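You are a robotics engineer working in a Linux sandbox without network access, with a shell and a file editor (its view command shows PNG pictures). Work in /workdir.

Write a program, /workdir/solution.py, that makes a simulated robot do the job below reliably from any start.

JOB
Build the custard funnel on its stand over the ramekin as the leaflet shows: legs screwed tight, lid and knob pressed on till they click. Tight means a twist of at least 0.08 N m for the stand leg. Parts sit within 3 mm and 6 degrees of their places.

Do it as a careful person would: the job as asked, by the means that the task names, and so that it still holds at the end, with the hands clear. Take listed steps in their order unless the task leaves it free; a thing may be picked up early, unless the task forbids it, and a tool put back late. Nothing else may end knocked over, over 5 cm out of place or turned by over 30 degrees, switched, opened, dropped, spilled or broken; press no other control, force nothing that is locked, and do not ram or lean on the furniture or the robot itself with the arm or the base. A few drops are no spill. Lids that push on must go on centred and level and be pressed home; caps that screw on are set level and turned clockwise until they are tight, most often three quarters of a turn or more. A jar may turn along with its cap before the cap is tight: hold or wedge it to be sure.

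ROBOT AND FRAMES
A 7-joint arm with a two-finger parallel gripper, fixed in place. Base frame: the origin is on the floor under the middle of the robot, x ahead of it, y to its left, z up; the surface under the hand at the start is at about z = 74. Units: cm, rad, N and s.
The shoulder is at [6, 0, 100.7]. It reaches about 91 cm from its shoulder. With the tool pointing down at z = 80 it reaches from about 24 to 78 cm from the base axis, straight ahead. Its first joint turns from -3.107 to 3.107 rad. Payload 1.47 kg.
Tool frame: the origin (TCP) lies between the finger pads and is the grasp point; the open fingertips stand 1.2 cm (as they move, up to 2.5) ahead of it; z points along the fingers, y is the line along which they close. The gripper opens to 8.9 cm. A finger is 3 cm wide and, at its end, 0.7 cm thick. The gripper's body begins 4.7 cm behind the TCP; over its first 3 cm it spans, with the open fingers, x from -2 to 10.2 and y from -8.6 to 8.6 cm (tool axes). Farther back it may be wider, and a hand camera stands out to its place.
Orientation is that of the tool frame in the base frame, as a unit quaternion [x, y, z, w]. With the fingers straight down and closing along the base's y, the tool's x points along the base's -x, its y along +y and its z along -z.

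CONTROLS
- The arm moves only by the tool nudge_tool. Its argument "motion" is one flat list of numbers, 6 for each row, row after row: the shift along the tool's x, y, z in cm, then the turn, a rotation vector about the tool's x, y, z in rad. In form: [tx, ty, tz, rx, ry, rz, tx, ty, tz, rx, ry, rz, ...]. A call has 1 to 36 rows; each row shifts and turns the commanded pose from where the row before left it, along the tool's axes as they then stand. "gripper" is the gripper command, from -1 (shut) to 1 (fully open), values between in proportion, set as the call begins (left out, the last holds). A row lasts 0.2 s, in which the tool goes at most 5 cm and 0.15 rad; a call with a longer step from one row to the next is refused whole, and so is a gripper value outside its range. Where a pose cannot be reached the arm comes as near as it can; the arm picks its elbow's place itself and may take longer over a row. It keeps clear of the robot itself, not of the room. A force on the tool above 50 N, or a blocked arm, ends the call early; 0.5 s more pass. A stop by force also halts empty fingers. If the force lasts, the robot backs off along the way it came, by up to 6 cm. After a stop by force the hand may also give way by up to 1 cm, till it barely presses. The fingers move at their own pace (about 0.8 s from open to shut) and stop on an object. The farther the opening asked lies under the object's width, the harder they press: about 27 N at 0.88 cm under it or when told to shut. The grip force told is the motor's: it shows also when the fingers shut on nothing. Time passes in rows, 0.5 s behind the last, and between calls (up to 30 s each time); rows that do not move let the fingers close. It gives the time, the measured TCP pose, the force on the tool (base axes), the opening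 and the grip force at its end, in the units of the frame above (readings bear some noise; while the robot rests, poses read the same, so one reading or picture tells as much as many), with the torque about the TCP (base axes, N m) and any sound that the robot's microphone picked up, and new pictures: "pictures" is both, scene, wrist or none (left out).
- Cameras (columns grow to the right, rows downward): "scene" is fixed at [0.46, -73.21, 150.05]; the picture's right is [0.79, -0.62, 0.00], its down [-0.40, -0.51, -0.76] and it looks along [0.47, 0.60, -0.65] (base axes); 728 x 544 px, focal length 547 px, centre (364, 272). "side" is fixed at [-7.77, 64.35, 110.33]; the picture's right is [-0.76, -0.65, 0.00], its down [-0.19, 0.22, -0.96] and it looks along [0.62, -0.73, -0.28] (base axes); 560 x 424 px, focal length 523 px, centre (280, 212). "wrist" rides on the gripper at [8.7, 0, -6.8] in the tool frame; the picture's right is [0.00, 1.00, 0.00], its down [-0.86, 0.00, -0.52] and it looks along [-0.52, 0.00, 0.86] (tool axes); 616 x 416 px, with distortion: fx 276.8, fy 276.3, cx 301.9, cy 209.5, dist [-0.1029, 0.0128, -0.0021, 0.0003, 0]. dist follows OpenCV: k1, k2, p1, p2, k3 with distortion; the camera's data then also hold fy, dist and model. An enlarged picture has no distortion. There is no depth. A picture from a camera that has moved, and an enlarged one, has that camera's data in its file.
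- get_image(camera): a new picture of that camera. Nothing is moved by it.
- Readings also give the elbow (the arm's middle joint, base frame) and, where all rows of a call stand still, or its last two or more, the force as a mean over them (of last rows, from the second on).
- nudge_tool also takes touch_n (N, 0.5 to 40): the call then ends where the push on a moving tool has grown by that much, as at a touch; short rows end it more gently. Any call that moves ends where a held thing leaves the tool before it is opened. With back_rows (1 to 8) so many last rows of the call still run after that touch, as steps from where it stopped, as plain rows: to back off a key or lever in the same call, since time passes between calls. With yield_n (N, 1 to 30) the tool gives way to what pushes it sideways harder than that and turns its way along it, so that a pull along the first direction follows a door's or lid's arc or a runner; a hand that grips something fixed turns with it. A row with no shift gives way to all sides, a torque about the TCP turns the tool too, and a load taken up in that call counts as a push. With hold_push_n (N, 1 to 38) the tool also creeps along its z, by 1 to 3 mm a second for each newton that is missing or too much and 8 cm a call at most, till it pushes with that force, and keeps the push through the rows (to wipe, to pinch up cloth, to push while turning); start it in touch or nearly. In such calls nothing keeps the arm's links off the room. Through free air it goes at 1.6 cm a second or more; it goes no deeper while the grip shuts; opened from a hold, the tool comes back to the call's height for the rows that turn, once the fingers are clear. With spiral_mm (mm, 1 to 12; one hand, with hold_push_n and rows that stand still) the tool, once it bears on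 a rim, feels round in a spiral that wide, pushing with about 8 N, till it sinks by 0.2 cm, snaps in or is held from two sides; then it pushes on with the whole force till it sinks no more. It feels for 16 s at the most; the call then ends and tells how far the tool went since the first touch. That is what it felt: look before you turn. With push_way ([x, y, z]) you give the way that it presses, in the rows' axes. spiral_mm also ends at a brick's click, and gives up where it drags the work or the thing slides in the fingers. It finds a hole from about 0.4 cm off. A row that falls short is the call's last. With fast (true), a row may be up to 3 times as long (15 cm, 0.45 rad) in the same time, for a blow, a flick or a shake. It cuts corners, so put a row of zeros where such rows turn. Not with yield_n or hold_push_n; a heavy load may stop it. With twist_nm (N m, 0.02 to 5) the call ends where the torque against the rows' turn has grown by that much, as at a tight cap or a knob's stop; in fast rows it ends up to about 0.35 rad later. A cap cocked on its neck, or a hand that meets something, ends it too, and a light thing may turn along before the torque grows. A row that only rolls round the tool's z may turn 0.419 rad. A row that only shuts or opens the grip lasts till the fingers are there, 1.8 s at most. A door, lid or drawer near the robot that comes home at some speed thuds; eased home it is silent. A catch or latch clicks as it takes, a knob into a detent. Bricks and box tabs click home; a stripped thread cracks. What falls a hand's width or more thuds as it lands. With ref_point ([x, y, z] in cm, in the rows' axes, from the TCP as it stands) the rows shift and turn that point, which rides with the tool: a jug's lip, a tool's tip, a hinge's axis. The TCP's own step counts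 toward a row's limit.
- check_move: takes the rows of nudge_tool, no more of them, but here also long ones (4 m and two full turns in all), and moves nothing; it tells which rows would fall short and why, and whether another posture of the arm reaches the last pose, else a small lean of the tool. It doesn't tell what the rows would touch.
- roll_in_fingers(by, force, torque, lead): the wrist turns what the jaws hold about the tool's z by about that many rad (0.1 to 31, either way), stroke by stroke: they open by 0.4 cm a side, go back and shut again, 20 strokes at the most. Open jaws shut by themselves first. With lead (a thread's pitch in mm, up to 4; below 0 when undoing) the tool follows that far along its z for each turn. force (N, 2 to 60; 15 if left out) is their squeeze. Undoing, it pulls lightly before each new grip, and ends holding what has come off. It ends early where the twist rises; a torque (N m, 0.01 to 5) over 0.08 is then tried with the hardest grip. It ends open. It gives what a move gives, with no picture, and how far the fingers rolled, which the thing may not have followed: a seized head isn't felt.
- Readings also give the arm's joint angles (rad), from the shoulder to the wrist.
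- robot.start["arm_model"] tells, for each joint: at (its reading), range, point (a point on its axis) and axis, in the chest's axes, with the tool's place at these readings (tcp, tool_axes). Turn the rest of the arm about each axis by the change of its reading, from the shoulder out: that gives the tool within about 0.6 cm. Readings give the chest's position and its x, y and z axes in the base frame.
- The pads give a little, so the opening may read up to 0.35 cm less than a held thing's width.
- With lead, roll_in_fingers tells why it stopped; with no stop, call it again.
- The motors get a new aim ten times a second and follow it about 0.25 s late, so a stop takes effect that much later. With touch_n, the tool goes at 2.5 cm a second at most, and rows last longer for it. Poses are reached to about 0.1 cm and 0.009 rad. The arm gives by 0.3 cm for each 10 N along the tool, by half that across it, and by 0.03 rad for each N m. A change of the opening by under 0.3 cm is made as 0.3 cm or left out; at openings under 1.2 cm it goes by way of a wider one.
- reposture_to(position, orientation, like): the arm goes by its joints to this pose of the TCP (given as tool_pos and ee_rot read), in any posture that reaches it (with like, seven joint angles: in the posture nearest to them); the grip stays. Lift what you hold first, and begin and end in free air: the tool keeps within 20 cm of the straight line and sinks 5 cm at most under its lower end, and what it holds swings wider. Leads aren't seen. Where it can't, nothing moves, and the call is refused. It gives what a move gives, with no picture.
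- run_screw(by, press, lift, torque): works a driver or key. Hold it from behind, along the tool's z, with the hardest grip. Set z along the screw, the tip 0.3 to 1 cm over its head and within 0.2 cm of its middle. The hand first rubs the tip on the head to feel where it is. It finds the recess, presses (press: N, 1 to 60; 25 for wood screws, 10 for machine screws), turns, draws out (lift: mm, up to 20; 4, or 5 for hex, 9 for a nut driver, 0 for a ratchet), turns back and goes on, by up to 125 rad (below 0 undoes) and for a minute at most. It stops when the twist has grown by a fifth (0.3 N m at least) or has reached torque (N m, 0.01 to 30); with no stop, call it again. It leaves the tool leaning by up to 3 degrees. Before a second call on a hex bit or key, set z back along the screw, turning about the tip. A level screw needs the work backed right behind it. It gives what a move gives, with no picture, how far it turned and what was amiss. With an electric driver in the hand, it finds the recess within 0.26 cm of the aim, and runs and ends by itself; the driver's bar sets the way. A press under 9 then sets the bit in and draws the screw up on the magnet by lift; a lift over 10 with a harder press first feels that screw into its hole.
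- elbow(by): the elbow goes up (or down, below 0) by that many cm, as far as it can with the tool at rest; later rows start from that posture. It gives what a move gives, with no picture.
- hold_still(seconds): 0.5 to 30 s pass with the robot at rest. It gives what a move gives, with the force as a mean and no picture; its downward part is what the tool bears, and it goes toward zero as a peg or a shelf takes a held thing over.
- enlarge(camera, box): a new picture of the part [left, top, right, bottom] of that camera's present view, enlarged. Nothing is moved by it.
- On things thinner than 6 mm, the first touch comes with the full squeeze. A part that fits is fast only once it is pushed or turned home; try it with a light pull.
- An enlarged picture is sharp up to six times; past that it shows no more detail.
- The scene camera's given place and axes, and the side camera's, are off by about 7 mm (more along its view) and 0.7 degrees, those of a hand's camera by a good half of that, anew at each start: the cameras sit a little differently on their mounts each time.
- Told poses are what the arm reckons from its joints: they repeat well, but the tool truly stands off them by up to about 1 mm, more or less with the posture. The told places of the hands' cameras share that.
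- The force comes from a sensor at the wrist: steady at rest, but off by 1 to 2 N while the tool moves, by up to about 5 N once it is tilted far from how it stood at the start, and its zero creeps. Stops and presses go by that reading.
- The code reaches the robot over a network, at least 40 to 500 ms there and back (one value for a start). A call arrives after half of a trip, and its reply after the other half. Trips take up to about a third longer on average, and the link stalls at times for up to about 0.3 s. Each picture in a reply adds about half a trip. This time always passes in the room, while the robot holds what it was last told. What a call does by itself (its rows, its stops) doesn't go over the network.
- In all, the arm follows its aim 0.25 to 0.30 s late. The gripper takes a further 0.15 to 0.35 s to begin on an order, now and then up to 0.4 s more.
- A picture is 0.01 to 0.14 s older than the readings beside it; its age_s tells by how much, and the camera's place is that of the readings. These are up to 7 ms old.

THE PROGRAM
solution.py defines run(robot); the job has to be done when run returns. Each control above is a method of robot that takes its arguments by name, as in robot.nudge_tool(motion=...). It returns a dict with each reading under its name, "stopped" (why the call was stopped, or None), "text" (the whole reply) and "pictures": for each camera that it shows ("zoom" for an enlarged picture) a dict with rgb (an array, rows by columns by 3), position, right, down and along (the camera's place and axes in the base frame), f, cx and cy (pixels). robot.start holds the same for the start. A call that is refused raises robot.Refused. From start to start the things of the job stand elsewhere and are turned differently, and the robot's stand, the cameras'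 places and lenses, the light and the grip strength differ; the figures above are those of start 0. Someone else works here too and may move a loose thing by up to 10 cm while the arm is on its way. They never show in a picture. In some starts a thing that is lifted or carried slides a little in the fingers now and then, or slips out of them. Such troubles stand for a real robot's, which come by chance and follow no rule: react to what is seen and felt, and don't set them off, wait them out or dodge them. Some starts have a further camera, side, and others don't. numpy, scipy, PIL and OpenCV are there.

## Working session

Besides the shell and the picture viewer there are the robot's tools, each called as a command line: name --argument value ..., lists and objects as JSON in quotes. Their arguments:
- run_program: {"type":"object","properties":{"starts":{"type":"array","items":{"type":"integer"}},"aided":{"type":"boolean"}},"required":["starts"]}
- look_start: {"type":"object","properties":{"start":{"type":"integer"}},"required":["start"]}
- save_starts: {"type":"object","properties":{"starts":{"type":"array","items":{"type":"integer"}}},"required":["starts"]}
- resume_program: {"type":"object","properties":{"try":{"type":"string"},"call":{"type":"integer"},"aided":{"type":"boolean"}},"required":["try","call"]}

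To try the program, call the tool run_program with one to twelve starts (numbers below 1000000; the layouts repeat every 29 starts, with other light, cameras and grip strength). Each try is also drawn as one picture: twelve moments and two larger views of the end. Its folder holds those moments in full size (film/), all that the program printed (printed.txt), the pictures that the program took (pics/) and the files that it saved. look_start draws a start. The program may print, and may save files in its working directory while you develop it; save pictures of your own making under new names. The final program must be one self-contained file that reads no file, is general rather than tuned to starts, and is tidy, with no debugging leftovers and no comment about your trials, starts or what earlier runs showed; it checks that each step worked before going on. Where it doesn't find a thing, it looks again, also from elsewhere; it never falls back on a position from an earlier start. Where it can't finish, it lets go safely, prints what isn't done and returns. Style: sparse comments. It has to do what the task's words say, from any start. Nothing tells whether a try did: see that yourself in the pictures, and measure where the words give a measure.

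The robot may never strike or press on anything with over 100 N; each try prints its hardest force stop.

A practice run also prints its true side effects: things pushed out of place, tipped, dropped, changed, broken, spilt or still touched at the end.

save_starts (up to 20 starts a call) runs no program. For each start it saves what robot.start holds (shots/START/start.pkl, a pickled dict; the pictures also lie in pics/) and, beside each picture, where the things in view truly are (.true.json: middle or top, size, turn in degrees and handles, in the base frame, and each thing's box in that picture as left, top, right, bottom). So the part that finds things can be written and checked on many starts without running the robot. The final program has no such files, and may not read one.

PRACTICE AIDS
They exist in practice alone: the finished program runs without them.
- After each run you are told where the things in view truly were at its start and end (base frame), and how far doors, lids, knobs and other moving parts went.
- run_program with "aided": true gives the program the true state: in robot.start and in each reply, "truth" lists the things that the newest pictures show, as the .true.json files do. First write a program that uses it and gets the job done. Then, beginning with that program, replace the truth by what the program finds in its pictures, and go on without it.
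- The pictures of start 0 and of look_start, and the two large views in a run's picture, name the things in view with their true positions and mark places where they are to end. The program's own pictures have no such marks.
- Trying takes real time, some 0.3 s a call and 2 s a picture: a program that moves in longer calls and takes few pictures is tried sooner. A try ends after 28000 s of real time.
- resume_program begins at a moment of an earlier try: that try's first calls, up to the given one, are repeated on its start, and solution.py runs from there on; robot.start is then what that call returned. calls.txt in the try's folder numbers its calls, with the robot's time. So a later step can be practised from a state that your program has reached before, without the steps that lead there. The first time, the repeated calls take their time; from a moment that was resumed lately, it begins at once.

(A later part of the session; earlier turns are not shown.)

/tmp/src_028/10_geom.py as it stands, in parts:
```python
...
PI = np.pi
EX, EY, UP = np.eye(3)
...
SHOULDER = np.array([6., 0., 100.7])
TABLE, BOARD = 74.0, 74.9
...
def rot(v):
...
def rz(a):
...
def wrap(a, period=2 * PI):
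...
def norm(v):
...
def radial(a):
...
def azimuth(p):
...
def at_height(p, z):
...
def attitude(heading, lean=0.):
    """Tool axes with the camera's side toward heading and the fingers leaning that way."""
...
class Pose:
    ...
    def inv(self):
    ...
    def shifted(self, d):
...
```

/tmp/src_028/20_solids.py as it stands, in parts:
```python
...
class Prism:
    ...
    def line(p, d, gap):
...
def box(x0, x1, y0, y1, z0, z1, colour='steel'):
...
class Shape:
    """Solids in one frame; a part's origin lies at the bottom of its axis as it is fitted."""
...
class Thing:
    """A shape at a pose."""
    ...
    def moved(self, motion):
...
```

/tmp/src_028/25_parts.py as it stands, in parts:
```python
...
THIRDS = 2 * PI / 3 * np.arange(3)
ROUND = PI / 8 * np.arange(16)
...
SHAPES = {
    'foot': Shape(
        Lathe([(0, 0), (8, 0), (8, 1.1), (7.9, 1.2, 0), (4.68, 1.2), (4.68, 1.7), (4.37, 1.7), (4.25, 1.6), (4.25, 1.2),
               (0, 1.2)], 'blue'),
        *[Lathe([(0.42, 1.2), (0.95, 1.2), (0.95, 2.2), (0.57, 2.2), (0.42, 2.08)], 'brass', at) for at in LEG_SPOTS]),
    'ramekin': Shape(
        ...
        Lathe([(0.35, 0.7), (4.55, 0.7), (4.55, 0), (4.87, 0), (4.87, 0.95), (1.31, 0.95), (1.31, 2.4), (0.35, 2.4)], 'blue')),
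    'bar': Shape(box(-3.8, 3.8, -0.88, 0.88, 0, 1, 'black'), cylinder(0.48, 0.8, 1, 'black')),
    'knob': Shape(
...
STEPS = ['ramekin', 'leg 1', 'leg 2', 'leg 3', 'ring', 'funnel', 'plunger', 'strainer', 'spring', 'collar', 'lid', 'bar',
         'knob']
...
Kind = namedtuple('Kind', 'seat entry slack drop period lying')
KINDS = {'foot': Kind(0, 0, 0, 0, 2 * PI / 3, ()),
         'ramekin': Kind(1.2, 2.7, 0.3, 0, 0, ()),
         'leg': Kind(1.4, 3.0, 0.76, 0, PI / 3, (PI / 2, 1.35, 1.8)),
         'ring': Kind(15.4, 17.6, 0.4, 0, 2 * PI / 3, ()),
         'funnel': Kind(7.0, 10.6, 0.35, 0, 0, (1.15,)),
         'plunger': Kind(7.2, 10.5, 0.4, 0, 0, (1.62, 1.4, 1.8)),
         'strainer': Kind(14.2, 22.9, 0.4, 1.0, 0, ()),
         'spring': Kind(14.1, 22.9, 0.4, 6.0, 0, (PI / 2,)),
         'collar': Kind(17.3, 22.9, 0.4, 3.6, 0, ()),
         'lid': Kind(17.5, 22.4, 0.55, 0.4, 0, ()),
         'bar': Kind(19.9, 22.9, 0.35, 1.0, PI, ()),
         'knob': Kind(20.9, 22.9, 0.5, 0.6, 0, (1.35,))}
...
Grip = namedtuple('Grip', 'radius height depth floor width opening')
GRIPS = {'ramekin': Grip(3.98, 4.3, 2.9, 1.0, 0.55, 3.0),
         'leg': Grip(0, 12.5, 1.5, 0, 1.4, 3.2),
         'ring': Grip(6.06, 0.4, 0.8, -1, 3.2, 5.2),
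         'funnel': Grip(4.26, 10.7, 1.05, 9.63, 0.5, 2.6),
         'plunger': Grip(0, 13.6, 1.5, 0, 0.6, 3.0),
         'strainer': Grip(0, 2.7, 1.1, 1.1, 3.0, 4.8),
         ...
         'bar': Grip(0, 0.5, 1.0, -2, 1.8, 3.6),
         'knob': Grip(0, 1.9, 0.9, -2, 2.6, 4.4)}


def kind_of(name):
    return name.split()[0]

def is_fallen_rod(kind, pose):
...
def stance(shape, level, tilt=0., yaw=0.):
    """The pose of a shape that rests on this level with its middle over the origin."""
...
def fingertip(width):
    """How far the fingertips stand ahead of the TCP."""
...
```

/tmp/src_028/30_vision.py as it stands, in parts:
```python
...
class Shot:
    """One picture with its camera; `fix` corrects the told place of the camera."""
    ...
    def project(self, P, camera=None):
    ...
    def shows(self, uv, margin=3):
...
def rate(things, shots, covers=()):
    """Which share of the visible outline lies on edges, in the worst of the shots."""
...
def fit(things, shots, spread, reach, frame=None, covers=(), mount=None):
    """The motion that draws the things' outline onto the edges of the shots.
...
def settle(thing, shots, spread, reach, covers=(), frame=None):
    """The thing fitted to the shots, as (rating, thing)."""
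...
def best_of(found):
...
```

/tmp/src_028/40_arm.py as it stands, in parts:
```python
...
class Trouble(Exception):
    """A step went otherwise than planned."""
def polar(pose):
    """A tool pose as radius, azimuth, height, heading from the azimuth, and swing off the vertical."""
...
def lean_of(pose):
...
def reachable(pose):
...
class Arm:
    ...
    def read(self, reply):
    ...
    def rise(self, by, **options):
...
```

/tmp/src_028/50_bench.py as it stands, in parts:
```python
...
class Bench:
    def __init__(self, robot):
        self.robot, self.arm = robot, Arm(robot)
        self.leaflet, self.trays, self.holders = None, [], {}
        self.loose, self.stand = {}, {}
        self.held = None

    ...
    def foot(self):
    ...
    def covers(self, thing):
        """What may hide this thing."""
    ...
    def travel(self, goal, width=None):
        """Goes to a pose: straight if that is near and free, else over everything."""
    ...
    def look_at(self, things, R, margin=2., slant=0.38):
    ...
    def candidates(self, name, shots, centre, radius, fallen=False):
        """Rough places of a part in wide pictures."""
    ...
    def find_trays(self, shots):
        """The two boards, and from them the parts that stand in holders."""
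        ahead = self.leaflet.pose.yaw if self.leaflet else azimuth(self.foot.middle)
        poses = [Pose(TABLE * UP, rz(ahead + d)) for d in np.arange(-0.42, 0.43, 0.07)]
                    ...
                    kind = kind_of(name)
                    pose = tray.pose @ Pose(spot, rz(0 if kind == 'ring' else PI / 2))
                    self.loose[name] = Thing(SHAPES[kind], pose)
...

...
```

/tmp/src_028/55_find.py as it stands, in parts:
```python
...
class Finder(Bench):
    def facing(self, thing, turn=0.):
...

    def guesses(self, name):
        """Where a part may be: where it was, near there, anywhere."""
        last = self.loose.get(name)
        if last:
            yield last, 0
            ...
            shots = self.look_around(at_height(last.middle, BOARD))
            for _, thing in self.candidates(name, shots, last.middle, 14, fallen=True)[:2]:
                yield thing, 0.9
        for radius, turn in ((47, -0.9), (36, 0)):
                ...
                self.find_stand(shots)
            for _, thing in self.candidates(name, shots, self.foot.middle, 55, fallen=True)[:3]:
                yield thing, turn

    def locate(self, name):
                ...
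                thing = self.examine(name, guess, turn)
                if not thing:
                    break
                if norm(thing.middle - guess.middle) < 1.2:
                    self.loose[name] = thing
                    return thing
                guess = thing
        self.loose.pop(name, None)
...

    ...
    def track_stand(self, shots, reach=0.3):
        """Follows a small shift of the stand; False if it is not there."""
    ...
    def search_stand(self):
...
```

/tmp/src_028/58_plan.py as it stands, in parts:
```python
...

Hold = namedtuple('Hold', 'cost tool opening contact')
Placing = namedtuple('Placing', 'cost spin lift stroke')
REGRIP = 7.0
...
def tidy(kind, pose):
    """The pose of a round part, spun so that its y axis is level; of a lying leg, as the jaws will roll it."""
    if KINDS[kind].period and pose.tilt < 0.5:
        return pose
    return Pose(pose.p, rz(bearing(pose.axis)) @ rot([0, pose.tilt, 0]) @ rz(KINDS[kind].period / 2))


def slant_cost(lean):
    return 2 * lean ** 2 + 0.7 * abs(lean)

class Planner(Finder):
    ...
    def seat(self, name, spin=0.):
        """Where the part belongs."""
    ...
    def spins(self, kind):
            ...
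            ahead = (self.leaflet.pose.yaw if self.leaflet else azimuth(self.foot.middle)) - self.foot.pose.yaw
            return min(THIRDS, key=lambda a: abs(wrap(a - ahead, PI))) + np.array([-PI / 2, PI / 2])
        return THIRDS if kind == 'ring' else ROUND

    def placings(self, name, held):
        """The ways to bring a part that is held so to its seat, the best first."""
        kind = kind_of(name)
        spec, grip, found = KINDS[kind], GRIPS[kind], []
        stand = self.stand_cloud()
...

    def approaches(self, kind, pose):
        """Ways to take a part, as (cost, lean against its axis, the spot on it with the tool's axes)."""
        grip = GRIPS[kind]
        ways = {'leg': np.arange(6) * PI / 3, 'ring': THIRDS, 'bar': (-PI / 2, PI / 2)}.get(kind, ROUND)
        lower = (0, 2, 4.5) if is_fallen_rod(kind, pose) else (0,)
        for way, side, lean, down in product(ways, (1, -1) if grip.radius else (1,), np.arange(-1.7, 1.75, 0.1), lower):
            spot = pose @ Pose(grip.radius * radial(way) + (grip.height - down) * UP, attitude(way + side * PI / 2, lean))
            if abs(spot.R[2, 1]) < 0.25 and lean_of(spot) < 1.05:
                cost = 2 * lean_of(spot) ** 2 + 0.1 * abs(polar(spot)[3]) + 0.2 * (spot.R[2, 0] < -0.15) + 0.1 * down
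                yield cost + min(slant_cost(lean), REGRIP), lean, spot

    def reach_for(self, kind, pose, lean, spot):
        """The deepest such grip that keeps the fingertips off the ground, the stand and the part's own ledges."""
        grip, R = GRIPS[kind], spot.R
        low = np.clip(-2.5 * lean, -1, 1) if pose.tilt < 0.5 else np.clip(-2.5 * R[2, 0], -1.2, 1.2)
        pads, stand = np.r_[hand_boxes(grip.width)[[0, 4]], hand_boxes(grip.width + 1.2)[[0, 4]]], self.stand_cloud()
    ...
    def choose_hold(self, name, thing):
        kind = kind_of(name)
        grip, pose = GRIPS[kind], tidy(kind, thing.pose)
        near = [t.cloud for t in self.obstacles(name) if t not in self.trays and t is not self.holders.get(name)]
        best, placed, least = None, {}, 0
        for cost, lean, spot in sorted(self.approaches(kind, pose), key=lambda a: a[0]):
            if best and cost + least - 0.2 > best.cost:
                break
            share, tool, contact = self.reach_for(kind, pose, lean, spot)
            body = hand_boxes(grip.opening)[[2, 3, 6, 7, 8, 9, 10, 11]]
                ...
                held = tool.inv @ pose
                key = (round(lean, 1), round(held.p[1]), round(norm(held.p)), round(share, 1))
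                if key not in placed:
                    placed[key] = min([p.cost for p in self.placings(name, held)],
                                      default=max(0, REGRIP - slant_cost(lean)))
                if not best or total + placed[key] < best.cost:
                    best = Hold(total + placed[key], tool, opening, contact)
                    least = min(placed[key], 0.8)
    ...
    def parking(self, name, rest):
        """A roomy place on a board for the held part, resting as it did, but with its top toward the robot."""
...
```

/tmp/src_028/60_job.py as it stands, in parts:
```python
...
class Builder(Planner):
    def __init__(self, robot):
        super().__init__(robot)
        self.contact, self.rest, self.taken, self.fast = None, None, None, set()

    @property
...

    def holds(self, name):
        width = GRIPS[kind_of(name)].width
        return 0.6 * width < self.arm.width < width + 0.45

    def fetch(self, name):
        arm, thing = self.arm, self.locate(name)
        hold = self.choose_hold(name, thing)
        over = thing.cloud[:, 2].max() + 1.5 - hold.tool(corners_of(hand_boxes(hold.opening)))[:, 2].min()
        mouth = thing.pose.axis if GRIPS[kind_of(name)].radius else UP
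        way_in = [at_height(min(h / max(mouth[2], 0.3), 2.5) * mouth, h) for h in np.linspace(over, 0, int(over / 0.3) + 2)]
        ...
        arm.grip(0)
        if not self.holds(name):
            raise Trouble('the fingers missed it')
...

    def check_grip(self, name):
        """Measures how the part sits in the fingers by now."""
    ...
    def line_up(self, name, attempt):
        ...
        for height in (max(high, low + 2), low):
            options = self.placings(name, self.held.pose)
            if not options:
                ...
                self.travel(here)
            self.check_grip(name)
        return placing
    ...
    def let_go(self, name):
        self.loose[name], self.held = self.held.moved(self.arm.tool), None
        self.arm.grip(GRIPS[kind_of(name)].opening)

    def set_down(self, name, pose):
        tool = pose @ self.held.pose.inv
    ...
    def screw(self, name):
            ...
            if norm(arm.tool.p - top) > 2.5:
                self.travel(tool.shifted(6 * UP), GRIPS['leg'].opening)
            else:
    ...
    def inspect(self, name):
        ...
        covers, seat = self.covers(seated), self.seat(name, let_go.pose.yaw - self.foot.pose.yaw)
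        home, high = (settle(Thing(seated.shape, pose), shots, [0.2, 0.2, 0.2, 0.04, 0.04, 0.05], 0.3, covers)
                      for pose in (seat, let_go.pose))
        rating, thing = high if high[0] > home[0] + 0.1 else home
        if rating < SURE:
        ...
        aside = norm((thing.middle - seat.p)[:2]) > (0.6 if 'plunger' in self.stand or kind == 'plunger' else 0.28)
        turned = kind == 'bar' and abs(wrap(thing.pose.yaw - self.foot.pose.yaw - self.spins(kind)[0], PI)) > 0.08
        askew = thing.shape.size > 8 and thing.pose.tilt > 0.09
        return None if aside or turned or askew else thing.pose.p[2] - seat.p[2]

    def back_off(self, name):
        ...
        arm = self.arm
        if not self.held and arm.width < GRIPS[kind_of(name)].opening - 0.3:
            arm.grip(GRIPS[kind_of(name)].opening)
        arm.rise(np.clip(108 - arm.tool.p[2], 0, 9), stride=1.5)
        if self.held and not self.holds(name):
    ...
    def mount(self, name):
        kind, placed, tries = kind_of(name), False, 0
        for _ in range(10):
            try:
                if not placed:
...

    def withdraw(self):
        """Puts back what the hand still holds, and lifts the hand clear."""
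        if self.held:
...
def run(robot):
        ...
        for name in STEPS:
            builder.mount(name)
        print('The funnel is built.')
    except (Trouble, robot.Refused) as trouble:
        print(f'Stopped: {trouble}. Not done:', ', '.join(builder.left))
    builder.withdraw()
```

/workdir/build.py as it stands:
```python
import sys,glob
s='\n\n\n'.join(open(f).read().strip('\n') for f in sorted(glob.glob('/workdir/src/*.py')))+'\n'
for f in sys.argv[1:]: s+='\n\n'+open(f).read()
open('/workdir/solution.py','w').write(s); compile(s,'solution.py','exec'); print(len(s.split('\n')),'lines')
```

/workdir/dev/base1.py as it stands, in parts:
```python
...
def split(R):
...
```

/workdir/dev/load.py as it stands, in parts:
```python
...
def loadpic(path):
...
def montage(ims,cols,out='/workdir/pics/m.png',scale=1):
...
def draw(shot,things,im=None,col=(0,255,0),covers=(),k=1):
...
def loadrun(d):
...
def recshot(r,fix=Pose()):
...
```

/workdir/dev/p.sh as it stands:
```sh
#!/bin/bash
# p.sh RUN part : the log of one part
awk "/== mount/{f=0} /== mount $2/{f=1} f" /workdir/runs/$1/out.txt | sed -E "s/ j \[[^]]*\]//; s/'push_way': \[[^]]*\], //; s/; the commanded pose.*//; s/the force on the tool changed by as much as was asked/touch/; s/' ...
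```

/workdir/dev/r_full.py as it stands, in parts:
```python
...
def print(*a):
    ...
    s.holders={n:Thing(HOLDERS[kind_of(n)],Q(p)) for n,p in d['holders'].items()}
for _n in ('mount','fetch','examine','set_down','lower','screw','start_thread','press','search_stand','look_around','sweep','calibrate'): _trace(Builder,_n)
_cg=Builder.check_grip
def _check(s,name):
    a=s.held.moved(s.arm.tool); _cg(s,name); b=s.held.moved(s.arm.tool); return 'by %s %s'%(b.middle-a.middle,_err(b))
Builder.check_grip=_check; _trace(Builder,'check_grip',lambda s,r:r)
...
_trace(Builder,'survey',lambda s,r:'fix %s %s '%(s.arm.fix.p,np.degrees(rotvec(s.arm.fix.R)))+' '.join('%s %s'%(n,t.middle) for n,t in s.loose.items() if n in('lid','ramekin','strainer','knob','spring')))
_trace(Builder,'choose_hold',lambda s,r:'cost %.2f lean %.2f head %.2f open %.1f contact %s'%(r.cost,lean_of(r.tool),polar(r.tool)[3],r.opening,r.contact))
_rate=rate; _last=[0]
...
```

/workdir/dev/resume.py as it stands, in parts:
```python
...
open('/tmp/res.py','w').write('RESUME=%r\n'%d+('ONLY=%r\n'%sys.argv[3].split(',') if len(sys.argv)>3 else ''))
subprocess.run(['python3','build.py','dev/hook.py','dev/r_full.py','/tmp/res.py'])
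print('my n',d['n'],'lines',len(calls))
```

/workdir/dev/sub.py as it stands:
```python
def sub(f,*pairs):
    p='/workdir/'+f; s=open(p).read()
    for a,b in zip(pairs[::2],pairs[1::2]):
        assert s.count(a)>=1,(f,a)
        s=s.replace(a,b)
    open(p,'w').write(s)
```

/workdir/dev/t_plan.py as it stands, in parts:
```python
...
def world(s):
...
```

View /workdir/pics/m.png

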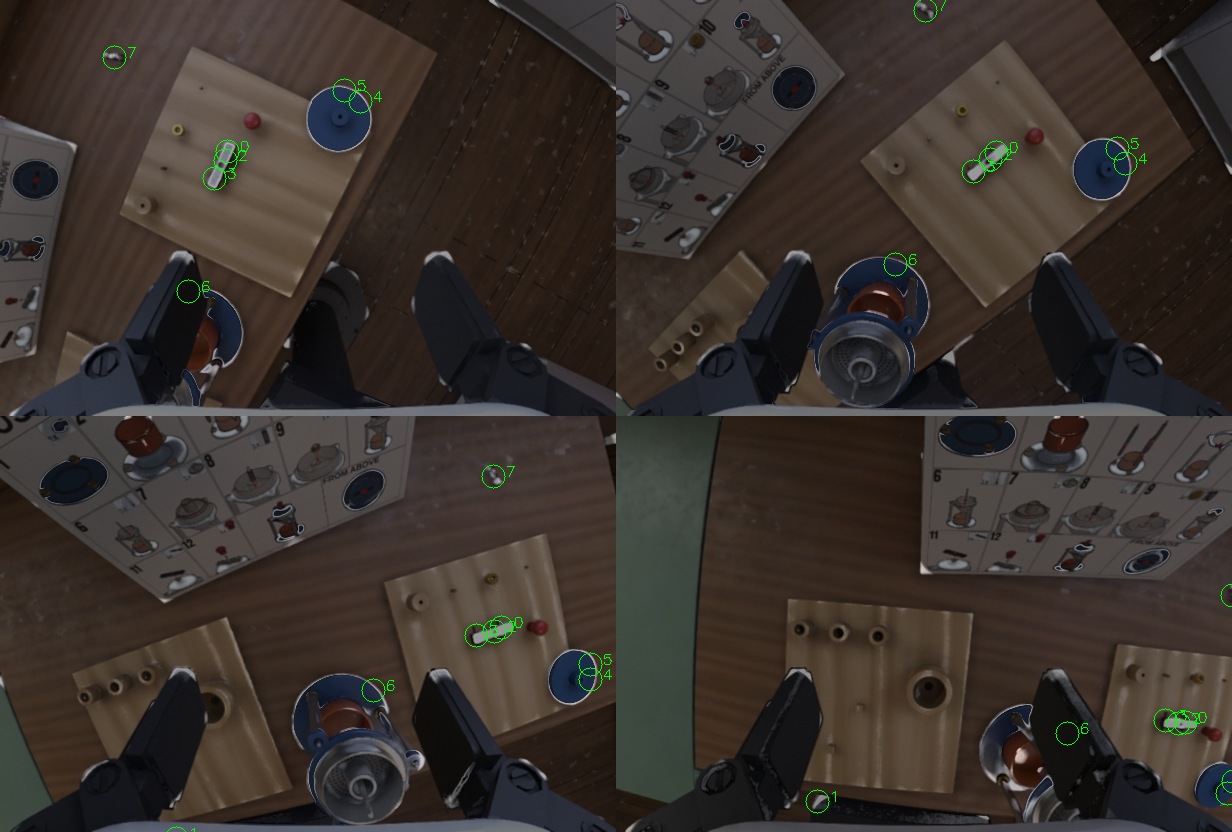

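```bash
cd /workdir; W=140 dev/p.sh 027_start147 collar | tail -16; cat > dev/t_col.py <<'EOF'
exec(open('dev/load.py').read())
Q=lambda p:Pose(p[0],rot(p[1]))
run='027_start147'; R=loadrun(run); S=pickle.load(open(f'runs/{run}/states.pkl','rb'))
d=S['lid']; fix=Q(d['fix']); stand={n:Thing(SHAPES[kind_of(n)],Q(p)) for n,p in d['stand'].items()}
shots=[recshot(r,fix) for r in R if r['tag']=='inspect collar'][-2:]
c=stand.pop('collar'); print(c.pose.p,c.pose.tilt)
ims=[]
for s in shots:
    im=draw(s,[c],covers=list(stand.values()),k=3); u,v=(3*s.project(c.middle)).astype(int); ims.append(im[max(0,v-200):v+200,u-250:u+250])
montage(ims,2)
EOF
python3 dev/t_col.py
```

```text
 > check_grip collar by [-0.02 0.05 0.01] 
 > line_up collar 0 [1.24 4.32 1.4 0.]
 #371 t851.3 n1 [54.25 -2.14 98.88] F [-0.2 0.1 0.8] Mz 0.03 w 1.63 
 #372 t858.7 n34 {'touch_n': 3} [54.16 -2.24 94.63] F [-0.2 0.1 0.7] Mz 0.04 w 1.63 
 > lower collar 
 #373 t860.0 n1 {g-0.23} [54.16 -2.24 94.64] F [-0.1 0. 0.9] Mz 0.04 w 3.36 
 #374 t861.1 n2 [54.1 -2.24 98.64] F [-0.2 0.1 0.6] Mz 0.04 w 3.36 
 #375 t862.6 n4 {g1.0} [49.24 -7. 98.46] F [0.1 0.2 0.8] Mz 0.04 w 8.9 
 #377 t864.8 n5 {g1.0} [49.77 3.31 98.39] F [0.4 -0.2 1.1] Mz 0.03 w 8.9 
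 > track_stand 0.5 True 0.60 [54.04 -2.07 89.87] -8.0 
 settle funnel 0.69 [54.01 -2.15 86.63] by [-0.01 -0. 0.] 
 settle plunger 0.33 [54.11 -2.12 88.7] by [0.01 -0.02 0.] 
 settle collar 0.32 [54.29 -2.19 92.07] by [0.28 -0.04 0.37] 
 settle collar 0.20 [54.27 -2.05 92.49] by [0.14 0.01 -0.54] 
 > inspect collar 0.3697200117128574
 > mount collar 
[54.276 -2.181 91.67 ] 0.0497140166710819
```

View /workdir/pics/m.png

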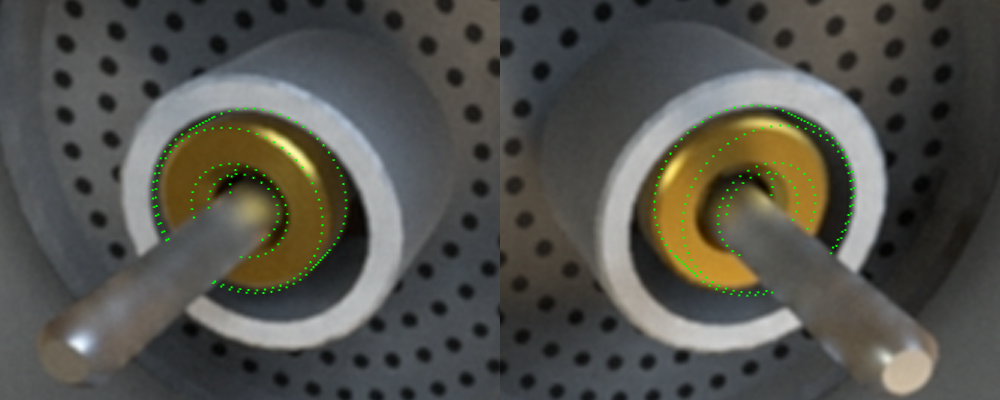

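```bash
cd /workdir; cat > dev/t_bar.py <<'EOF'
exec(open('dev/load.py').read())
run,cx,cy,ry,by=sys.argv[1],*map(float,sys.argv[2:6])
fs=sorted(glob.glob(f'runs/{run}/pics/*_zoom.png'),key=lambda f:int(os.path.basename(f).split('_')[0]))[-14:]
ims=[]
for f in fs:
    s=Shot(loadpic(f[:-4]))
    ring=Thing(SHAPES['ring'],Pose([cx,cy,89.4],rz(np.radians(ry+90)))); lid=Thing(SHAPES['lid'],Pose([cx,cy,91.5])); fun=Thing(SHAPES['funnel'],Pose([cx,cy,81]))
    bar=Thing(SHAPES['bar'],Pose([cx,cy,93.9],rz(np.radians(by+90))))
    if not s.shows(s.project(lid.middle)): continue
    for reach in (0.7,0.25):
        m=fit([ring,lid],[s],[.5,.5,.3,0.01,0.01,0.1],reach,covers=[fun]); ring,lid,fun,bar=[t.moved(m) for t in (ring,lid,fun,bar)]
    r,b=best_of(settle(Thing(bar.shape,bar.pose@Pose(R=rz(a))),[s],[.2,.2,.1,0,0,.1],0.3) for a in (0,PI/2))
    print(os.path.basename(f),'%.2f %.2f'%(rate([ring],[s],[fun,lid]),r),'%.1f'%np.degrees(wrap(b.pose.yaw-ring.pose.yaw-PI/2,PI/3)))
    ims.append(draw(s,[ring,b],covers=[fun,lid]))
montage(ims,4,scale=0.5)
EOF
python3 dev/t_bar.py 028_start26 45.9 -18.9 -145 -79
```

```text
440_zoom.png 0.40 0.19 1.2
442_zoom.png 0.54 0.15 -0.3
443_zoom.png 0.42 0.21 -0.6
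450_zoom.png 0.55 0.66 0.1
452_zoom.png 0.51 0.73 -0.4
464_zoom.png 0.42 0.39 1.2
467_zoom.png 0.47 0.41 -0.4
468_zoom.png 0.07 0.24 5.0
478_zoom.png 0.56 0.43 6.2
480_zoom.png 0.57 0.59 6.2
```

View /workdir/pics/m.png

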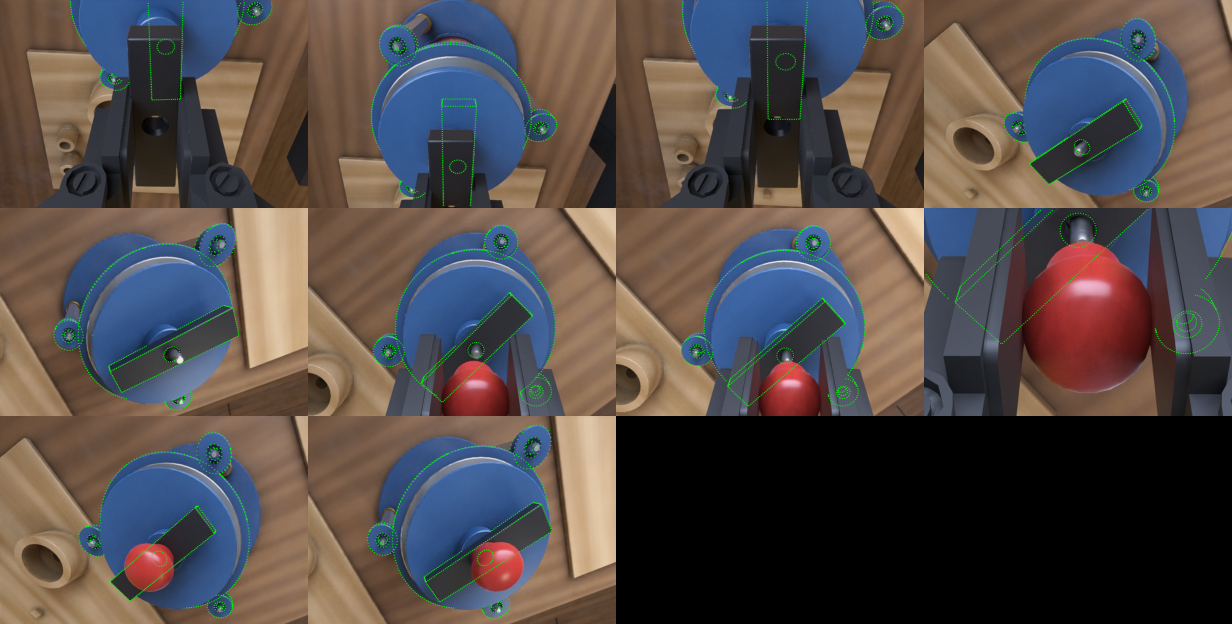

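```bash
cd /workdir; cat > /tmp/ed.py <<'EOF'
exec(open('dev/sub.py').read())
sub('src/25_parts.py',
"Shape(box(-3.8, 3.8, -0.88, 0.88, 0, 1, 'black'),", "Shape(box(-0.88, 0.88, -3.8, 3.8, 0, 1, 'black'),",
"'strainer': Kind(14.2, 22.9, 0.4,", "'strainer': Kind(14.2, 22.9, 0.5,",
"'spring': Kind(14.1, 22.9, 0.4,", "'spring': Kind(14.1, 22.9, 1.0,",
"'collar': Kind(17.3, 22.9, 0.4,", "'collar': Kind(17.3, 22.9, 0.7,",
"'bar': Kind(19.9, 22.9, 0.35, 1.0, PI, ()),", "'bar': Kind(19.9, 22.9, 0.35, 1.0, PI, (PI / 2,)),",
"""         'knob': Grip(0, 1.9, 0.9, -2, 2.6, 4.4)}
""",
"""         'knob': Grip(0, 1.9, 0.9, -2, 2.6, 4.4)}
END_GRIPS = {'spring': Grip(0, 1.6, 0.7, -9, 3.2, 4.8),
             'bar': Grip(0, 0.5, 1.0, -9, 7.6, 8.8),
             'knob': Grip(0, 1.5, 0.9, -9, 3.0, 4.6)}
""")
sub('src/50_bench.py',
"rz(0 if kind == 'ring' else PI / 2))", "rz(0 if kind in ('ring', 'bar') else PI / 2))")
sub('src/55_find.py',
'''    def guesses(self, name):
        """Where a part may be: where it was, near there, anywhere."""
        last = self.loose.get(name)
''',
'''    def likeliest(self, count, name, shots, centre, radius):
        """The best candidates, with the places that were looked at in vain set back."""
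        found = [(score * 0.6 ** sum(norm(thing.middle - p) < 2.5 for p in self.vain), thing)
                 for score, thing in self.candidates(name, shots, centre, radius, fallen=True)]
        return [thing for _, thing in sorted(found, key=lambda f: -f[0])[:count]]

    def guesses(self, name):
        """Where a part may be: where it was, near there, anywhere."""
        last = self.loose.get(name)
''',
"""            for _, thing in self.candidates(name, shots, last.middle, 14, fallen=True)[:2]:
""",
"""            for thing in self.likeliest(2, name, shots, last.middle, 14):
""",
"""            for _, thing in self.candidates(name, shots, self.foot.middle, 55, fallen=True)[:3]:
""",
"""            for thing in self.likeliest(4, name, shots, self.foot.middle, 55):
""",
"""                if not thing:
                    break
                if norm(thing.middle - guess.middle) < 1.2:
                    self.loose[name] = thing
""",
"""                if not thing:
                    self.vain.append(guess.middle)
                    break
                if norm(thing.middle - guess.middle) < 1.2:
                    self.loose[name], self.vain = thing, []
""")
sub('src/50_bench.py',
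"""        self.loose, self.stand = {}, {}
""",
"""        self.loose, self.stand, self.vain = {}, {}, []
""")
sub('src/58_plan.py',
"Hold = namedtuple('Hold', 'cost tool opening contact')", "Hold = namedtuple('Hold', 'cost grip tool opening contact')",
"    if KINDS[kind].period and pose.tilt < 0.5:\n", "    if kind == 'bar' or KINDS[kind].period and pose.tilt < 0.5:\n",
"+ np.array([-PI / 2, PI / 2])", "+ np.array([0, PI])",
'''    def placings(self, name, held):
''','''    def placings(self, name, grip, held):
''',
"spec, grip, found = KINDS[kind], GRIPS[kind], []", "spec, found = KINDS[kind], []",
'''    def approaches(self, kind, pose):
        """Ways to take a part, as (cost, lean against its axis, the spot on it with the tool's axes)."""
        grip = GRIPS[kind]
        ways = {'leg': np.arange(6) * PI / 3, 'ring': THIRDS, 'bar': (-PI / 2, PI / 2)}.get(kind, ROUND)
        lower = (0, 2, 4.5) if is_fallen_rod(kind, pose) else (0,)
        for way, side, lean, down in product(ways, (1, -1) if grip.radius else (1,), np.arange(-1.7, 1.75, 0.1), lower):
            spot = pose @ Pose(grip.radius * radial(way) + (grip.height - down) * UP, attitude(way + side * PI / 2, lean))
            if abs(spot.R[2, 1]) < 0.25 and lean_of(spot) < 1.05:
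                cost = 2 * lean_of(spot) ** 2 + 0.1 * abs(polar(spot)[3]) + 0.2 * (spot.R[2, 0] < -0.15) + 0.1 * down
                yield cost + min(slant_cost(lean), REGRIP), lean, spot

    def reach_for(self, kind, pose, lean, spot):
        """The deepest such grip that keeps the fingertips off the ground, the stand and the part's own ledges."""
        grip, R = GRIPS[kind], spot.R
''',
'''    def approaches(self, kind, pose):
        """Ways to take a part, as (cost, grip, lean, the spot on it with the tool's axes)."""
        for (cost, grip, frame), lean in product(grip_frames(kind, pose), np.arange(-2.6, 2.65, 0.1)):
            spot = pose @ frame @ Pose(R=attitude(0, lean))
            if abs(spot.R[2, 1]) < 0.33 and lean_of(spot) < 1.05:
                cost += 2 * lean_of(spot) ** 2 + 0.1 * abs(polar(spot)[3]) + 0.2 * (spot.R[2, 0] < -0.15)
                yield cost + min(slant_cost(lean), REGRIP), grip, lean, spot

    def reach_for(self, pose, grip, lean, spot):
        """The deepest such grip that keeps the fingertips off the ground, the stand and the part's own ledges."""
        R = spot.R
''',
'''def slant_cost(lean):
''',
'''def grip_frames(kind, pose):
    """Where the pads may meet a part, as (cost, grip, a frame whose y is the line along which they close)."""
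    grip = GRIPS[kind]
    ways = {'leg': np.arange(6) * PI / 3, 'ring': THIRDS, 'bar': (0, PI)}.get(kind, ROUND)
    for way, side, down in product(ways, (1, -1) if grip.radius else (1,), (0, 2, 4.5) if is_fallen_rod(kind, pose) else (0,)):
        yield 0.1 * down, grip, Pose(grip.radius * radial(way) + (grip.height - down) * UP, rz(way + side * PI / 2))
    if kind in END_GRIPS:
        grip, along = END_GRIPS[kind], rz(PI / 2) if kind == 'bar' else rot([0, -PI / 2, 0])
        for side in (1, -1):
            yield 2., grip, Pose(grip.height * UP, along @ rz(side * PI / 2))


def slant_cost(lean):
''',
"        grip, pose = GRIPS[kind], tidy(kind, thing.pose)\n", "        pose = tidy(kind, thing.pose)\n",
"for cost, lean, spot in sorted(", "for cost, grip, lean, spot in sorted(",
"self.reach_for(kind, pose, lean, spot)", "self.reach_for(pose, grip, lean, spot)",
"key = (round(lean, 1),", "key = (grip, round(lean, 1),",
"self.placings(name, held)]", "self.placings(name, grip, held)]",
"Hold(total + placed[key], tool,", "Hold(total + placed[key], grip, tool,")
sub('src/60_job.py',
"""        self.contact, self.rest, self.taken, self.fast = None, None, None, set()
""",
"""        self.grip = self.contact = self.rest = self.taken = None
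        self.fast = set()
""",
'''    def holds(self, name):
        width = GRIPS[kind_of(name)].width
        return 0.6 * width < self.arm.width < width + 0.45
''',
'''    def holds(self):
        return 0.6 * self.grip.width < self.arm.width < self.grip.width + 0.45
''',
"""        hold = self.choose_hold(name, thing)
""",
"""        hold = self.choose_hold(name, thing)
        self.grip = hold.grip
""",
"if GRIPS[kind_of(name)].radius else UP", "if hold.grip.radius else UP",
"self.placings(name, self.held.pose)", "self.placings(name, self.grip, self.held.pose)",
"""        self.arm.grip(GRIPS[kind_of(name)].opening)

    def set_down""",
"""        self.arm.grip(self.grip.opening)

    def set_down""",
"GRIPS['leg'].opening", "self.grip.opening",
"""        if not self.held and arm.width < GRIPS[kind_of(name)].opening - 0.3:
            arm.grip(GRIPS[kind_of(name)].opening)
""",
"""        if not self.held and arm.width < self.grip.opening - 0.3:
            arm.grip(self.grip.opening)
""",
"""        kind, placed, tries = kind_of(name), False, 0
""",
"""        kind, placed, tries = kind_of(name), False, 0
        self.grip = GRIPS[kind]
""",
"""        home, high = (settle(Thing(seated.shape, pose), shots, [0.2, 0.2, 0.2, 0.04, 0.04, 0.05], 0.3, covers)
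                      for pose in (seat, let_go.pose))
""",
"""        home, high = (best_of(settle(Thing(seated.shape, pose), shots, [0.2, 0.2, 0.2, 0.04, 0.04, 0.05], reach, covers)
                              for reach in (0.3, 0.1)) for pose in (seat, let_go.pose))
""",
"""        turned = kind == 'bar' and abs(wrap(thing.pose.yaw - self.foot.pose.yaw - self.spins(kind)[0], PI)) > 0.08
""", "",
"aside or turned or askew", "aside or askew",
'''    def withdraw(self):
''',
'''    def square_bar(self):
        """Turns the bar by one of its ends till it lies across the way to a leg."""
        arm, grip = self.arm, GRIPS['bar']
        for _ in range(5):
            shots = self.look_at([self.stand['bar'], self.stand['ring']], self.facing(self.stand['bar']), 1)
            if not self.track_stand(shots):
                self.search_stand()
                continue
            bar = self.stand['bar']
            turned = (Thing(bar.shape, bar.pose @ Pose(R=rz(a))) for a in np.arange(-0.6, 0.61, 0.15))
            bar = best_of(settle(t, shots, [0.1, 0.1, 0.05, 0, 0, 0.1], 0.3, self.covers(bar)) for t in turned)[1]
            self.stand['bar'], off = bar, wrap(bar.pose.yaw - self.foot.pose.yaw, PI / 3)
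            if abs(off) < 0.045:
                return
            ends = [bar.pose @ Pose((0, y, fingertip(grip.width) - 0.2), attitude(a))
                    for y in (-3.3, 3.3) for a in (-PI / 2, PI / 2)]
            tool = min(ends, key=lambda end: (not reachable(end), abs(polar(end)[3])))
            self.travel(tool.shifted(6 * UP), grip.opening)
            if arm.line(tool, 0.4, touch_n=4):
                arm.grip(0)
                arm.line(tool.turned(rz(-off), bar.pose.p), 0.1, touch_n=6)
                arm.grip(grip.opening)
            arm.rise(6)
        raise Trouble('the bar could not be set straight')

    def withdraw(self):
''',
"""            builder.mount(name)
""",
"""            builder.mount(name)
        builder.square_bar()
""",
"""        print(f'Stopped: {trouble}. Not done:', ', '.join(builder.left))
""",
"""        print(f'Stopped: {trouble}. Not fitted:', ', '.join(builder.left) or 'nothing')
""")
s=open('src/60_job.py').read().replace('self.holds(name)','self.holds()').replace('self.check_grip(name)','self.check_grip()').replace('def check_grip(self, name)','def check_grip(self)')
open('src/60_job.py','w').write(s)
sub('dev/r_full.py',"def _check(s,name):","def _check(s):","_cg(s,name)","_cg(s)","'cost %.2f lean","'w %.1f cost %.2f lean","%(r.cost,","%(r.grip.width,r.cost,","for _n in ('mount',","for _n in ('square_bar','mount',")
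EOF
python3 /tmp/ed.py; python3 build.py; cat dev/t_lie.py; cat dev/inject.py
```

```text
1674 lines
import sys
src=open('/workdir/dev/t_plan.py').read().split("for s in map")[0]; exec(src)
from multiprocessing import Pool
def job(a):
    s,name,turn=a
    b=world(s); kind=kind_of(name)
    for n in STEPS:
        if n==name: break
        b.loose.pop(n,None); b.stand[n]=Thing(SHAPES[kind_of(n)],b.seat(n,0))
    tray=min(b.trays,key=lambda t:norm(t.middle-b.loose[name].middle))
    spot=tray.pose([-6,0,0]); 
    for n in list(b.loose):
        if n!=name and norm((b.loose[n].middle-spot)[:2])<12: del b.loose[n]
    pose=stance(SHAPES[kind],BOARD,KINDS[kind].lying[0],azimuth(spot)+turn).shifted(at_height(spot,0))
    b.loose[name]=th=Thing(SHAPES[kind],pose); t0=time.time()
    try:
        h=b.choose_hold(name,th); held=h.tool.inv@tidy(kind,pose); p=b.placings(name,held)
        return '%s %s turn %.1f r %.0f foot r %.0f: cost %.1f lean %.2f head %.2f contact %s -> %s %.0fs'%(s,name,turn,polar(h.tool)[0],norm((b.foot.middle-SHOULDER)[:2]),h.cost,lean_of(h.tool),polar(h.tool)[3],h.contact,(np.array(p[0]),'%.2f'%lean_of(b.seat(name,p[0].spin)@held.inv)) if p else 'REGRIP',time.time()-t0)
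    except Trouble as e: return '%s %s turn %.1f FAIL'%(s,name,turn)
name=sys.argv[1]
with Pool(2) as P:
    for r in P.imap(job,[(s,name,t) for s in map(int,sys.argv[2:]) for t in (0,1.57,3.14,-1.57)]): print(r,flush=True)
# ---- dev: fault injection (drops)
HS=(2,14); MAXT=22; DROP=None; SHARE=0.5
_dl=Builder.deliver; _rng=[]; _done=set()
def _deliver(s,name,attempt):
    if not _rng: _rng.append(np.random.default_rng(int(abs(sum(_spy.start['tool_pos']))*100)))
    r=_rng[0]
    if name not in _done:
        _done.add(name)
        if r.random()<(DROP.get(name,0) if DROP else SHARE):
            arm=s.arm; h=r.uniform(*HS); to=unit(at_height(s.foot.middle-arm.tool.p,0))
            arm.rise(h)
            if h>8: arm.line(arm.tool.shifted(r.uniform(0,5)*to))
            log('@@ drop',name,'h %.1f'%h)
            arm.grip(GRIPS[kind_of(name)].opening); arm.grip(0); _spy.get_image(camera='scene')
            log('@@ now',[(t['centre'],t['tilt']) for t in _spy.T.get(_R[kind_of(name)],[])])
            raise Trouble('dropped (injected)')
    return _dl(s,name,attempt)
Builder.deliver=_deliver
```

```bash
cd /workdir; sed -n 1,30p dev/t_plan.py; nproc; cat > dev/t_far.py <<'EOF'
import sys
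src=open('/workdir/dev/t_plan.py').read().split("for s in map")[0]; exec(src)
from multiprocessing import Pool
def job(a):
    s,name,tilt,r=a
    b=world(s); kind=kind_of(name); out=[]; t0=time.time()
    for n in STEPS:
        if n==name: break
        b.loose.pop(n,None); b.stand[n]=Thing(SHAPES[kind_of(n)],b.seat(n,0))
    tray=min(b.trays,key=lambda t:norm(t.middle-b.loose['bar' if 'bar' in b.loose else name].middle))
    az=azimuth(tray.middle); az+=0.25*np.sign(az-azimuth(b.foot.middle)); spot=at_height(SHOULDER+r*radial(az),0)
    for n in list(b.loose):
        if n!=name and norm((b.loose[n].middle-spot)[:2])<9: del b.loose[n]
    on=(abs(tray.pose.inv(spot)[:2])<[16,15]).all()
    for turn in np.arange(12)*PI/6:
        pose=stance(SHAPES[kind],BOARD if on else TABLE,tilt,az+turn).shifted(spot)
        if kind=='spring' and pose.axis @ (UP - 0.5 * radial(az)) < 0: pose=pose.turned(rot(PI*pose.R[:,0]),pose(SHAPES[kind].middle))
        b.loose[name]=th=Thing(SHAPES[kind],pose); b.held=None
        try:
            h=b.choose_hold(name,th); held=h.tool.inv@tidy(kind,pose); p=b.placings(name,h.grip,held)
            o=('E' if h.grip is not GRIPS[kind] else 's')+'%.1f'%lean_of(h.tool)
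            if not p:
                b.held=Thing(th.shape,held); b.arm=type('A',(),dict(width=h.grip.width)); q=b.parking(name,pose); o+='P' if q is not pose else '!'
            out.append('%-6s'%o)
        except Trouble as e: out.append('FAIL  ')
    return '%s %-6s t%.1f r%d '%a+' '.join(out)+' %.0fs'%(time.time()-t0)
with Pool(2) as P:
    for r in P.imap(job,[(0,n,t,r) for n,t in (('knob',1.35),('spring',PI/2),('bar',0),('bar',PI/2)) for r in (50,72,80,84,87)]): print(r,flush=True)
EOF
timeout 570 python3 dev/t_far.py
```

```text
exec(open('/workdir/dev/load.py').read())
import time
def world(s):
    T=shot_truth(s); b=Planner.__new__(Planner); b.loose={}; b.stand={}; b.holders={}; b.trays=[]; b.held=None; b.leaflet=None
    for n,ts in T.items():
        if 'board' in n: t=ts[0]; b.trays.append(Thing(TRAY,Pose([*t['centre'][:2],TABLE],rz(np.radians(t['yaw']+90)))))
        elif 'leaflet' in n:
            t=ts[0]; y=np.radians(t['yaw']+90); R=rz(y)@rot([0,0.533,0]); b.leaflet=Thing(LEAFLET,Pose(at_height(np.array(t['centre'])-R@[0,0,15.5],TABLE),R))
        elif n in NAMES:
            k=NAMES[n]
            for i,t in enumerate(ts):
                name=k+(' %d'%(i+1) if k=='leg' else ''); p=tpose(t)
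                if t['tilt']>30: p=stance(SHAPES[k],TABLE,np.radians(t['tilt']),np.radians(t['yaw']+LY)).shifted(at_height(t['centre'],0))
                elif t['tilt']>3: p=Pose(at_height(p.p,74.9),p.R)
                (b.stand if k=='foot' else b.loose)[name]=Thing(SHAPES[k],p)
                if k in HOLDERS: b.holders[name]=Thing(HOLDERS[k],p)
    return b
LY=90
for s in map(int,sys.argv[1:]):
    b=world(s); out=[]; t0=time.time()
    for name in STEPS:
        if name not in b.loose: out.append(name+' ?'); spin=0
        else:
            try:
                h=b.choose_hold(name,b.loose[name]); p=b.placings(name,h.tool.inv@b.loose[name].pose)[0]; spin=p.spin
                if lean_of(h.tool)>0.05 or h.cost>1.3 or len(sys.argv)==2: out.append('%s c%.1f l%.1f o%.1f d%.1f lift%.1f st%.1f'%(name,h.cost,lean_of(h.tool),h.opening,fingertip(GRIPS[kind_of(name)].width)-h.contact[2],p.lift,p.stroke))
            except Trouble as e: out.append(name+' FAIL'); spin=0
            del b.loose[name]
        b.stand[name]=Thing(SHAPES[kind_of(name)],b.seat(name,spin))
    print(s,'%.0fs'%(time.time()-t0),' | '.join(out),flush=True)
2
0 knob   t1.4 r50 s0.6   s0.6   s1.0   s1.0   s1.0   s1.0   s1.0   s0.8   s1.0   s1.0   s0.7   s0.5P  39s
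0 knob   t1.4 r72 s0.2P  s0.2P  s0.2P  E0.2P  s1.0   s1.0   s1.0   s0.8   s0.8   E0.2P  s0.2P  s0.2P  16s
0 knob   t1.4 r80 s0.5P  s0.6P  E0.5P  E0.5P  E0.7P  s1.0   s1.0   s1.0   E0.7P  E0.5P  E0.5P  s0.6P  11s
0 knob   t1.4 r84 s0.8P  s1.0P  E0.7P  E0.7P  FAIL   s1.0   s1.0   s1.0   FAIL   E0.7P  E0.7P  s1.0P  7s
0 knob   t1.4 r87 FAIL   FAIL   FAIL   FAIL   FAIL   FAIL   FAIL   FAIL   FAIL   FAIL   FAIL   FAIL   1s
0 spring t1.6 r50 s0.8   s0.8   s0.8   E0.0P  E0.0P  E0.5P  s0.8   s0.8   s0.8   E0.0P  E0.0P  E0.5P  119s
0 spring t1.6 r72 s0.9   s0.8   s0.9   E0.1P  s0.9   s0.9   s0.9   s0.8   s0.9   E0.1P  s0.9   s0.9   225s
0 spring t1.6 r80 s0.9   s0.9   E0.5P  E0.5P  E0.5P  s0.9   s0.9   s0.9   E0.5P  E0.5P  E0.5P  s0.9   100s
0 spring t1.6 r84 s0.9   s0.9   E0.9P  E0.7P  E0.9P  s0.9   s0.9   s0.9   E0.9P  E0.7P  E0.9P  s0.9   59s
0 spring t1.6 r87 s0.9   FAIL   FAIL   FAIL   FAIL   FAIL   s0.9   FAIL   FAIL   FAIL   FAIL   FAIL   12s
0 bar    t0.0 r50 E0.1   E0.0   E0.1   s0.1   s0.0   s0.0   E0.1   E0.0   E0.1   s0.1   s0.0   s0.0   5s
0 bar    t0.0 r72 E0.1   s0.2   s0.1   s0.1   s0.1   s0.2   E0.1   s0.2   s0.1   s0.1   s0.1   s0.2   3s
0 bar    t0.0 r80 E0.5   FAIL   s0.5   s0.5   s0.5   FAIL   E0.5   FAIL   s0.5   s0.5   s0.5   FAIL   1s
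0 bar    t0.0 r84 FAIL   FAIL   FAIL   FAIL   FAIL   FAIL   FAIL   FAIL   FAIL   FAIL   FAIL   FAIL   1s
0 bar    t0.0 r87 FAIL   FAIL   FAIL   FAIL   FAIL   FAIL   FAIL   FAIL   FAIL   FAIL   FAIL   FAIL   1s
0 bar    t1.6 r50 E0.5P  E0.0P  E1.0   E0.9   E0.9   E0.9   E0.9   E0.8   E0.9   E0.9   E0.6   E0.1P  4s
0 bar    t1.6 r72 E0.1P  E0.1P  E0.1P  FAIL   E0.9   E0.9   E0.9   E0.8   E0.9   FAIL   E0.1P  E0.1P  3s
0 bar    t1.6 r80 E0.5P  E0.6P  FAIL   FAIL   FAIL   E0.9   E0.9   E0.9   FAIL   FAIL   FAIL   E0.6P  2s
0 bar    t1.6 r84 E0.7P  FAIL   FAIL   FAIL   FAIL   FAIL   E0.9   FAIL   FAIL   FAIL   FAIL   FAIL   1s
0 bar    t1.6 r87 FAIL   FAIL   FAIL   FAIL   FAIL   FAIL   FAIL   FAIL   FAIL   FAIL   FAIL   FAIL   0s
```

```bash
cd /workdir; cat > /tmp/ed.py <<'EOF'
exec(open('dev/sub.py').read())
sub('src/58_plan.py',
"""    if kind in END_GRIPS:
        grip, along = END_GRIPS[kind], rz(PI / 2) if kind == 'bar' else rot([0, -PI / 2, 0])
        for side in (1, -1):
            yield 2., grip, Pose(grip.height * UP, along @ rz(side * PI / 2))
""",
"""    if kind in END_GRIPS:
        grip, upright = END_GRIPS[kind], np.eye(3) if kind == 'bar' else rot([0, -PI / 2, 0])
        for way in ways:
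            yield 2 + 3 * abs(np.sin(2 * way)), grip, Pose(grip.height * UP, upright @ rz(way))
""")
EOF
python3 - <<'EOF'
import numpy as np
print(np.round(np.sin(2*np.pi/8*np.arange(16)),2))
EOF
grep -n "END_GRIPS" src/*.py
```

```text
[ 0.    0.71  1.    0.71  0.   -0.71 -1.   -0.71 -0.    0.71  1.    0.71
  0.   -0.71 -1.   -0.71]
src/25_parts.py:86:END_GRIPS = {'spring': Grip(0, 1.6, 0.7, -9, 3.2, 4.8),
src/58_plan.py:25:    if kind in END_GRIPS:
src/58_plan.py:26:        grip, along = END_GRIPS[kind], rz(PI / 2) if kind == 'bar' else rot([0, -PI / 2, 0])
```

```bash
cd /workdir; cat > /tmp/ed.py <<'EOF'
exec(open('dev/sub.py').read())
sub('src/58_plan.py',
"""        grip, along = END_GRIPS[kind], rz(PI / 2) if kind == 'bar' else rot([0, -PI / 2, 0])
        for side in (1, -1):
            yield 2., grip, Pose(grip.height * UP, along @ rz(side * PI / 2))
""",
"""        grip, endwise = END_GRIPS[kind], np.eye(3) if kind == 'bar' else rot([0, -PI / 2, 0]) @ rz(PI / 2)
        for way, skew in product((0, PI), (0,) if kind == 'bar' else (-0.8, -0.4, 0, 0.4, 0.8)):
            yield 2 + 3 * abs(skew), grip, Pose(grip.height * UP, endwise @ rz(way + skew))
""",
"""        spec, found = KINDS[kind], []
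""",
"""        if grip is not GRIPS[kind] and kind != 'bar':
            return []
        spec, found = KINDS[kind], []
""")
EOF
python3 /tmp/ed.py; sed -i "s/for n,t in (.*) for r in (50,72,80,84,87)/for n,t in (('knob',1.35),('spring',PI\/2)) for r in (60,83,85,86)/" dev/t_far.py; timeout 570 python3 dev/t_far.py
```

```text
0 knob   t1.4 r60 s0.3   s0.4   s0.7   s1.0   s1.0   s0.8   s0.8   s0.8   s0.7   s0.7   s0.7   s0.4   25s
0 knob   t1.4 r83 s0.7P  s0.9P  E0.6P  E0.6P  E0.9P  s1.0   s1.0   s1.0   E0.9P  E0.6P  E0.6P  s0.9P  9s
0 knob   t1.4 r85 s0.9P  E0.9P  E0.8P  E0.8P  E0.8P  s1.0   s1.0   s1.0   E0.8P  E0.8P  E0.8P  E0.9P  7s
0 knob   t1.4 r86 s1.0P  E0.9P  E0.9P  E0.9P  E0.9P  FAIL   s1.0   FAIL   E0.9P  E0.9P  E0.9P  E0.9P  6s
0 spring t1.6 r60 s0.8   s0.8   s0.7   s0.8   s0.9   s0.9   s0.8   s0.8   s0.7   s0.8   s0.9   s0.9   291s
0 spring t1.6 r83 s0.9   s0.9   E0.8P  E0.6P  E0.8P  s0.9   s0.9   s0.9   E0.8P  E0.6P  E0.8P  s0.9   78s
0 spring t1.6 r85 s0.9   s0.9   E0.8P  E0.8P  E0.8P  s0.9   s0.9   s0.9   E0.8P  E0.8P  E0.8P  s0.9   46s
0 spring t1.6 r86 s0.9   E0.9P  E0.9P  E0.9P  E0.9P  E0.9P  s0.9   E0.9P  E0.9P  E0.9P  E0.9P  E0.9P  24s
```

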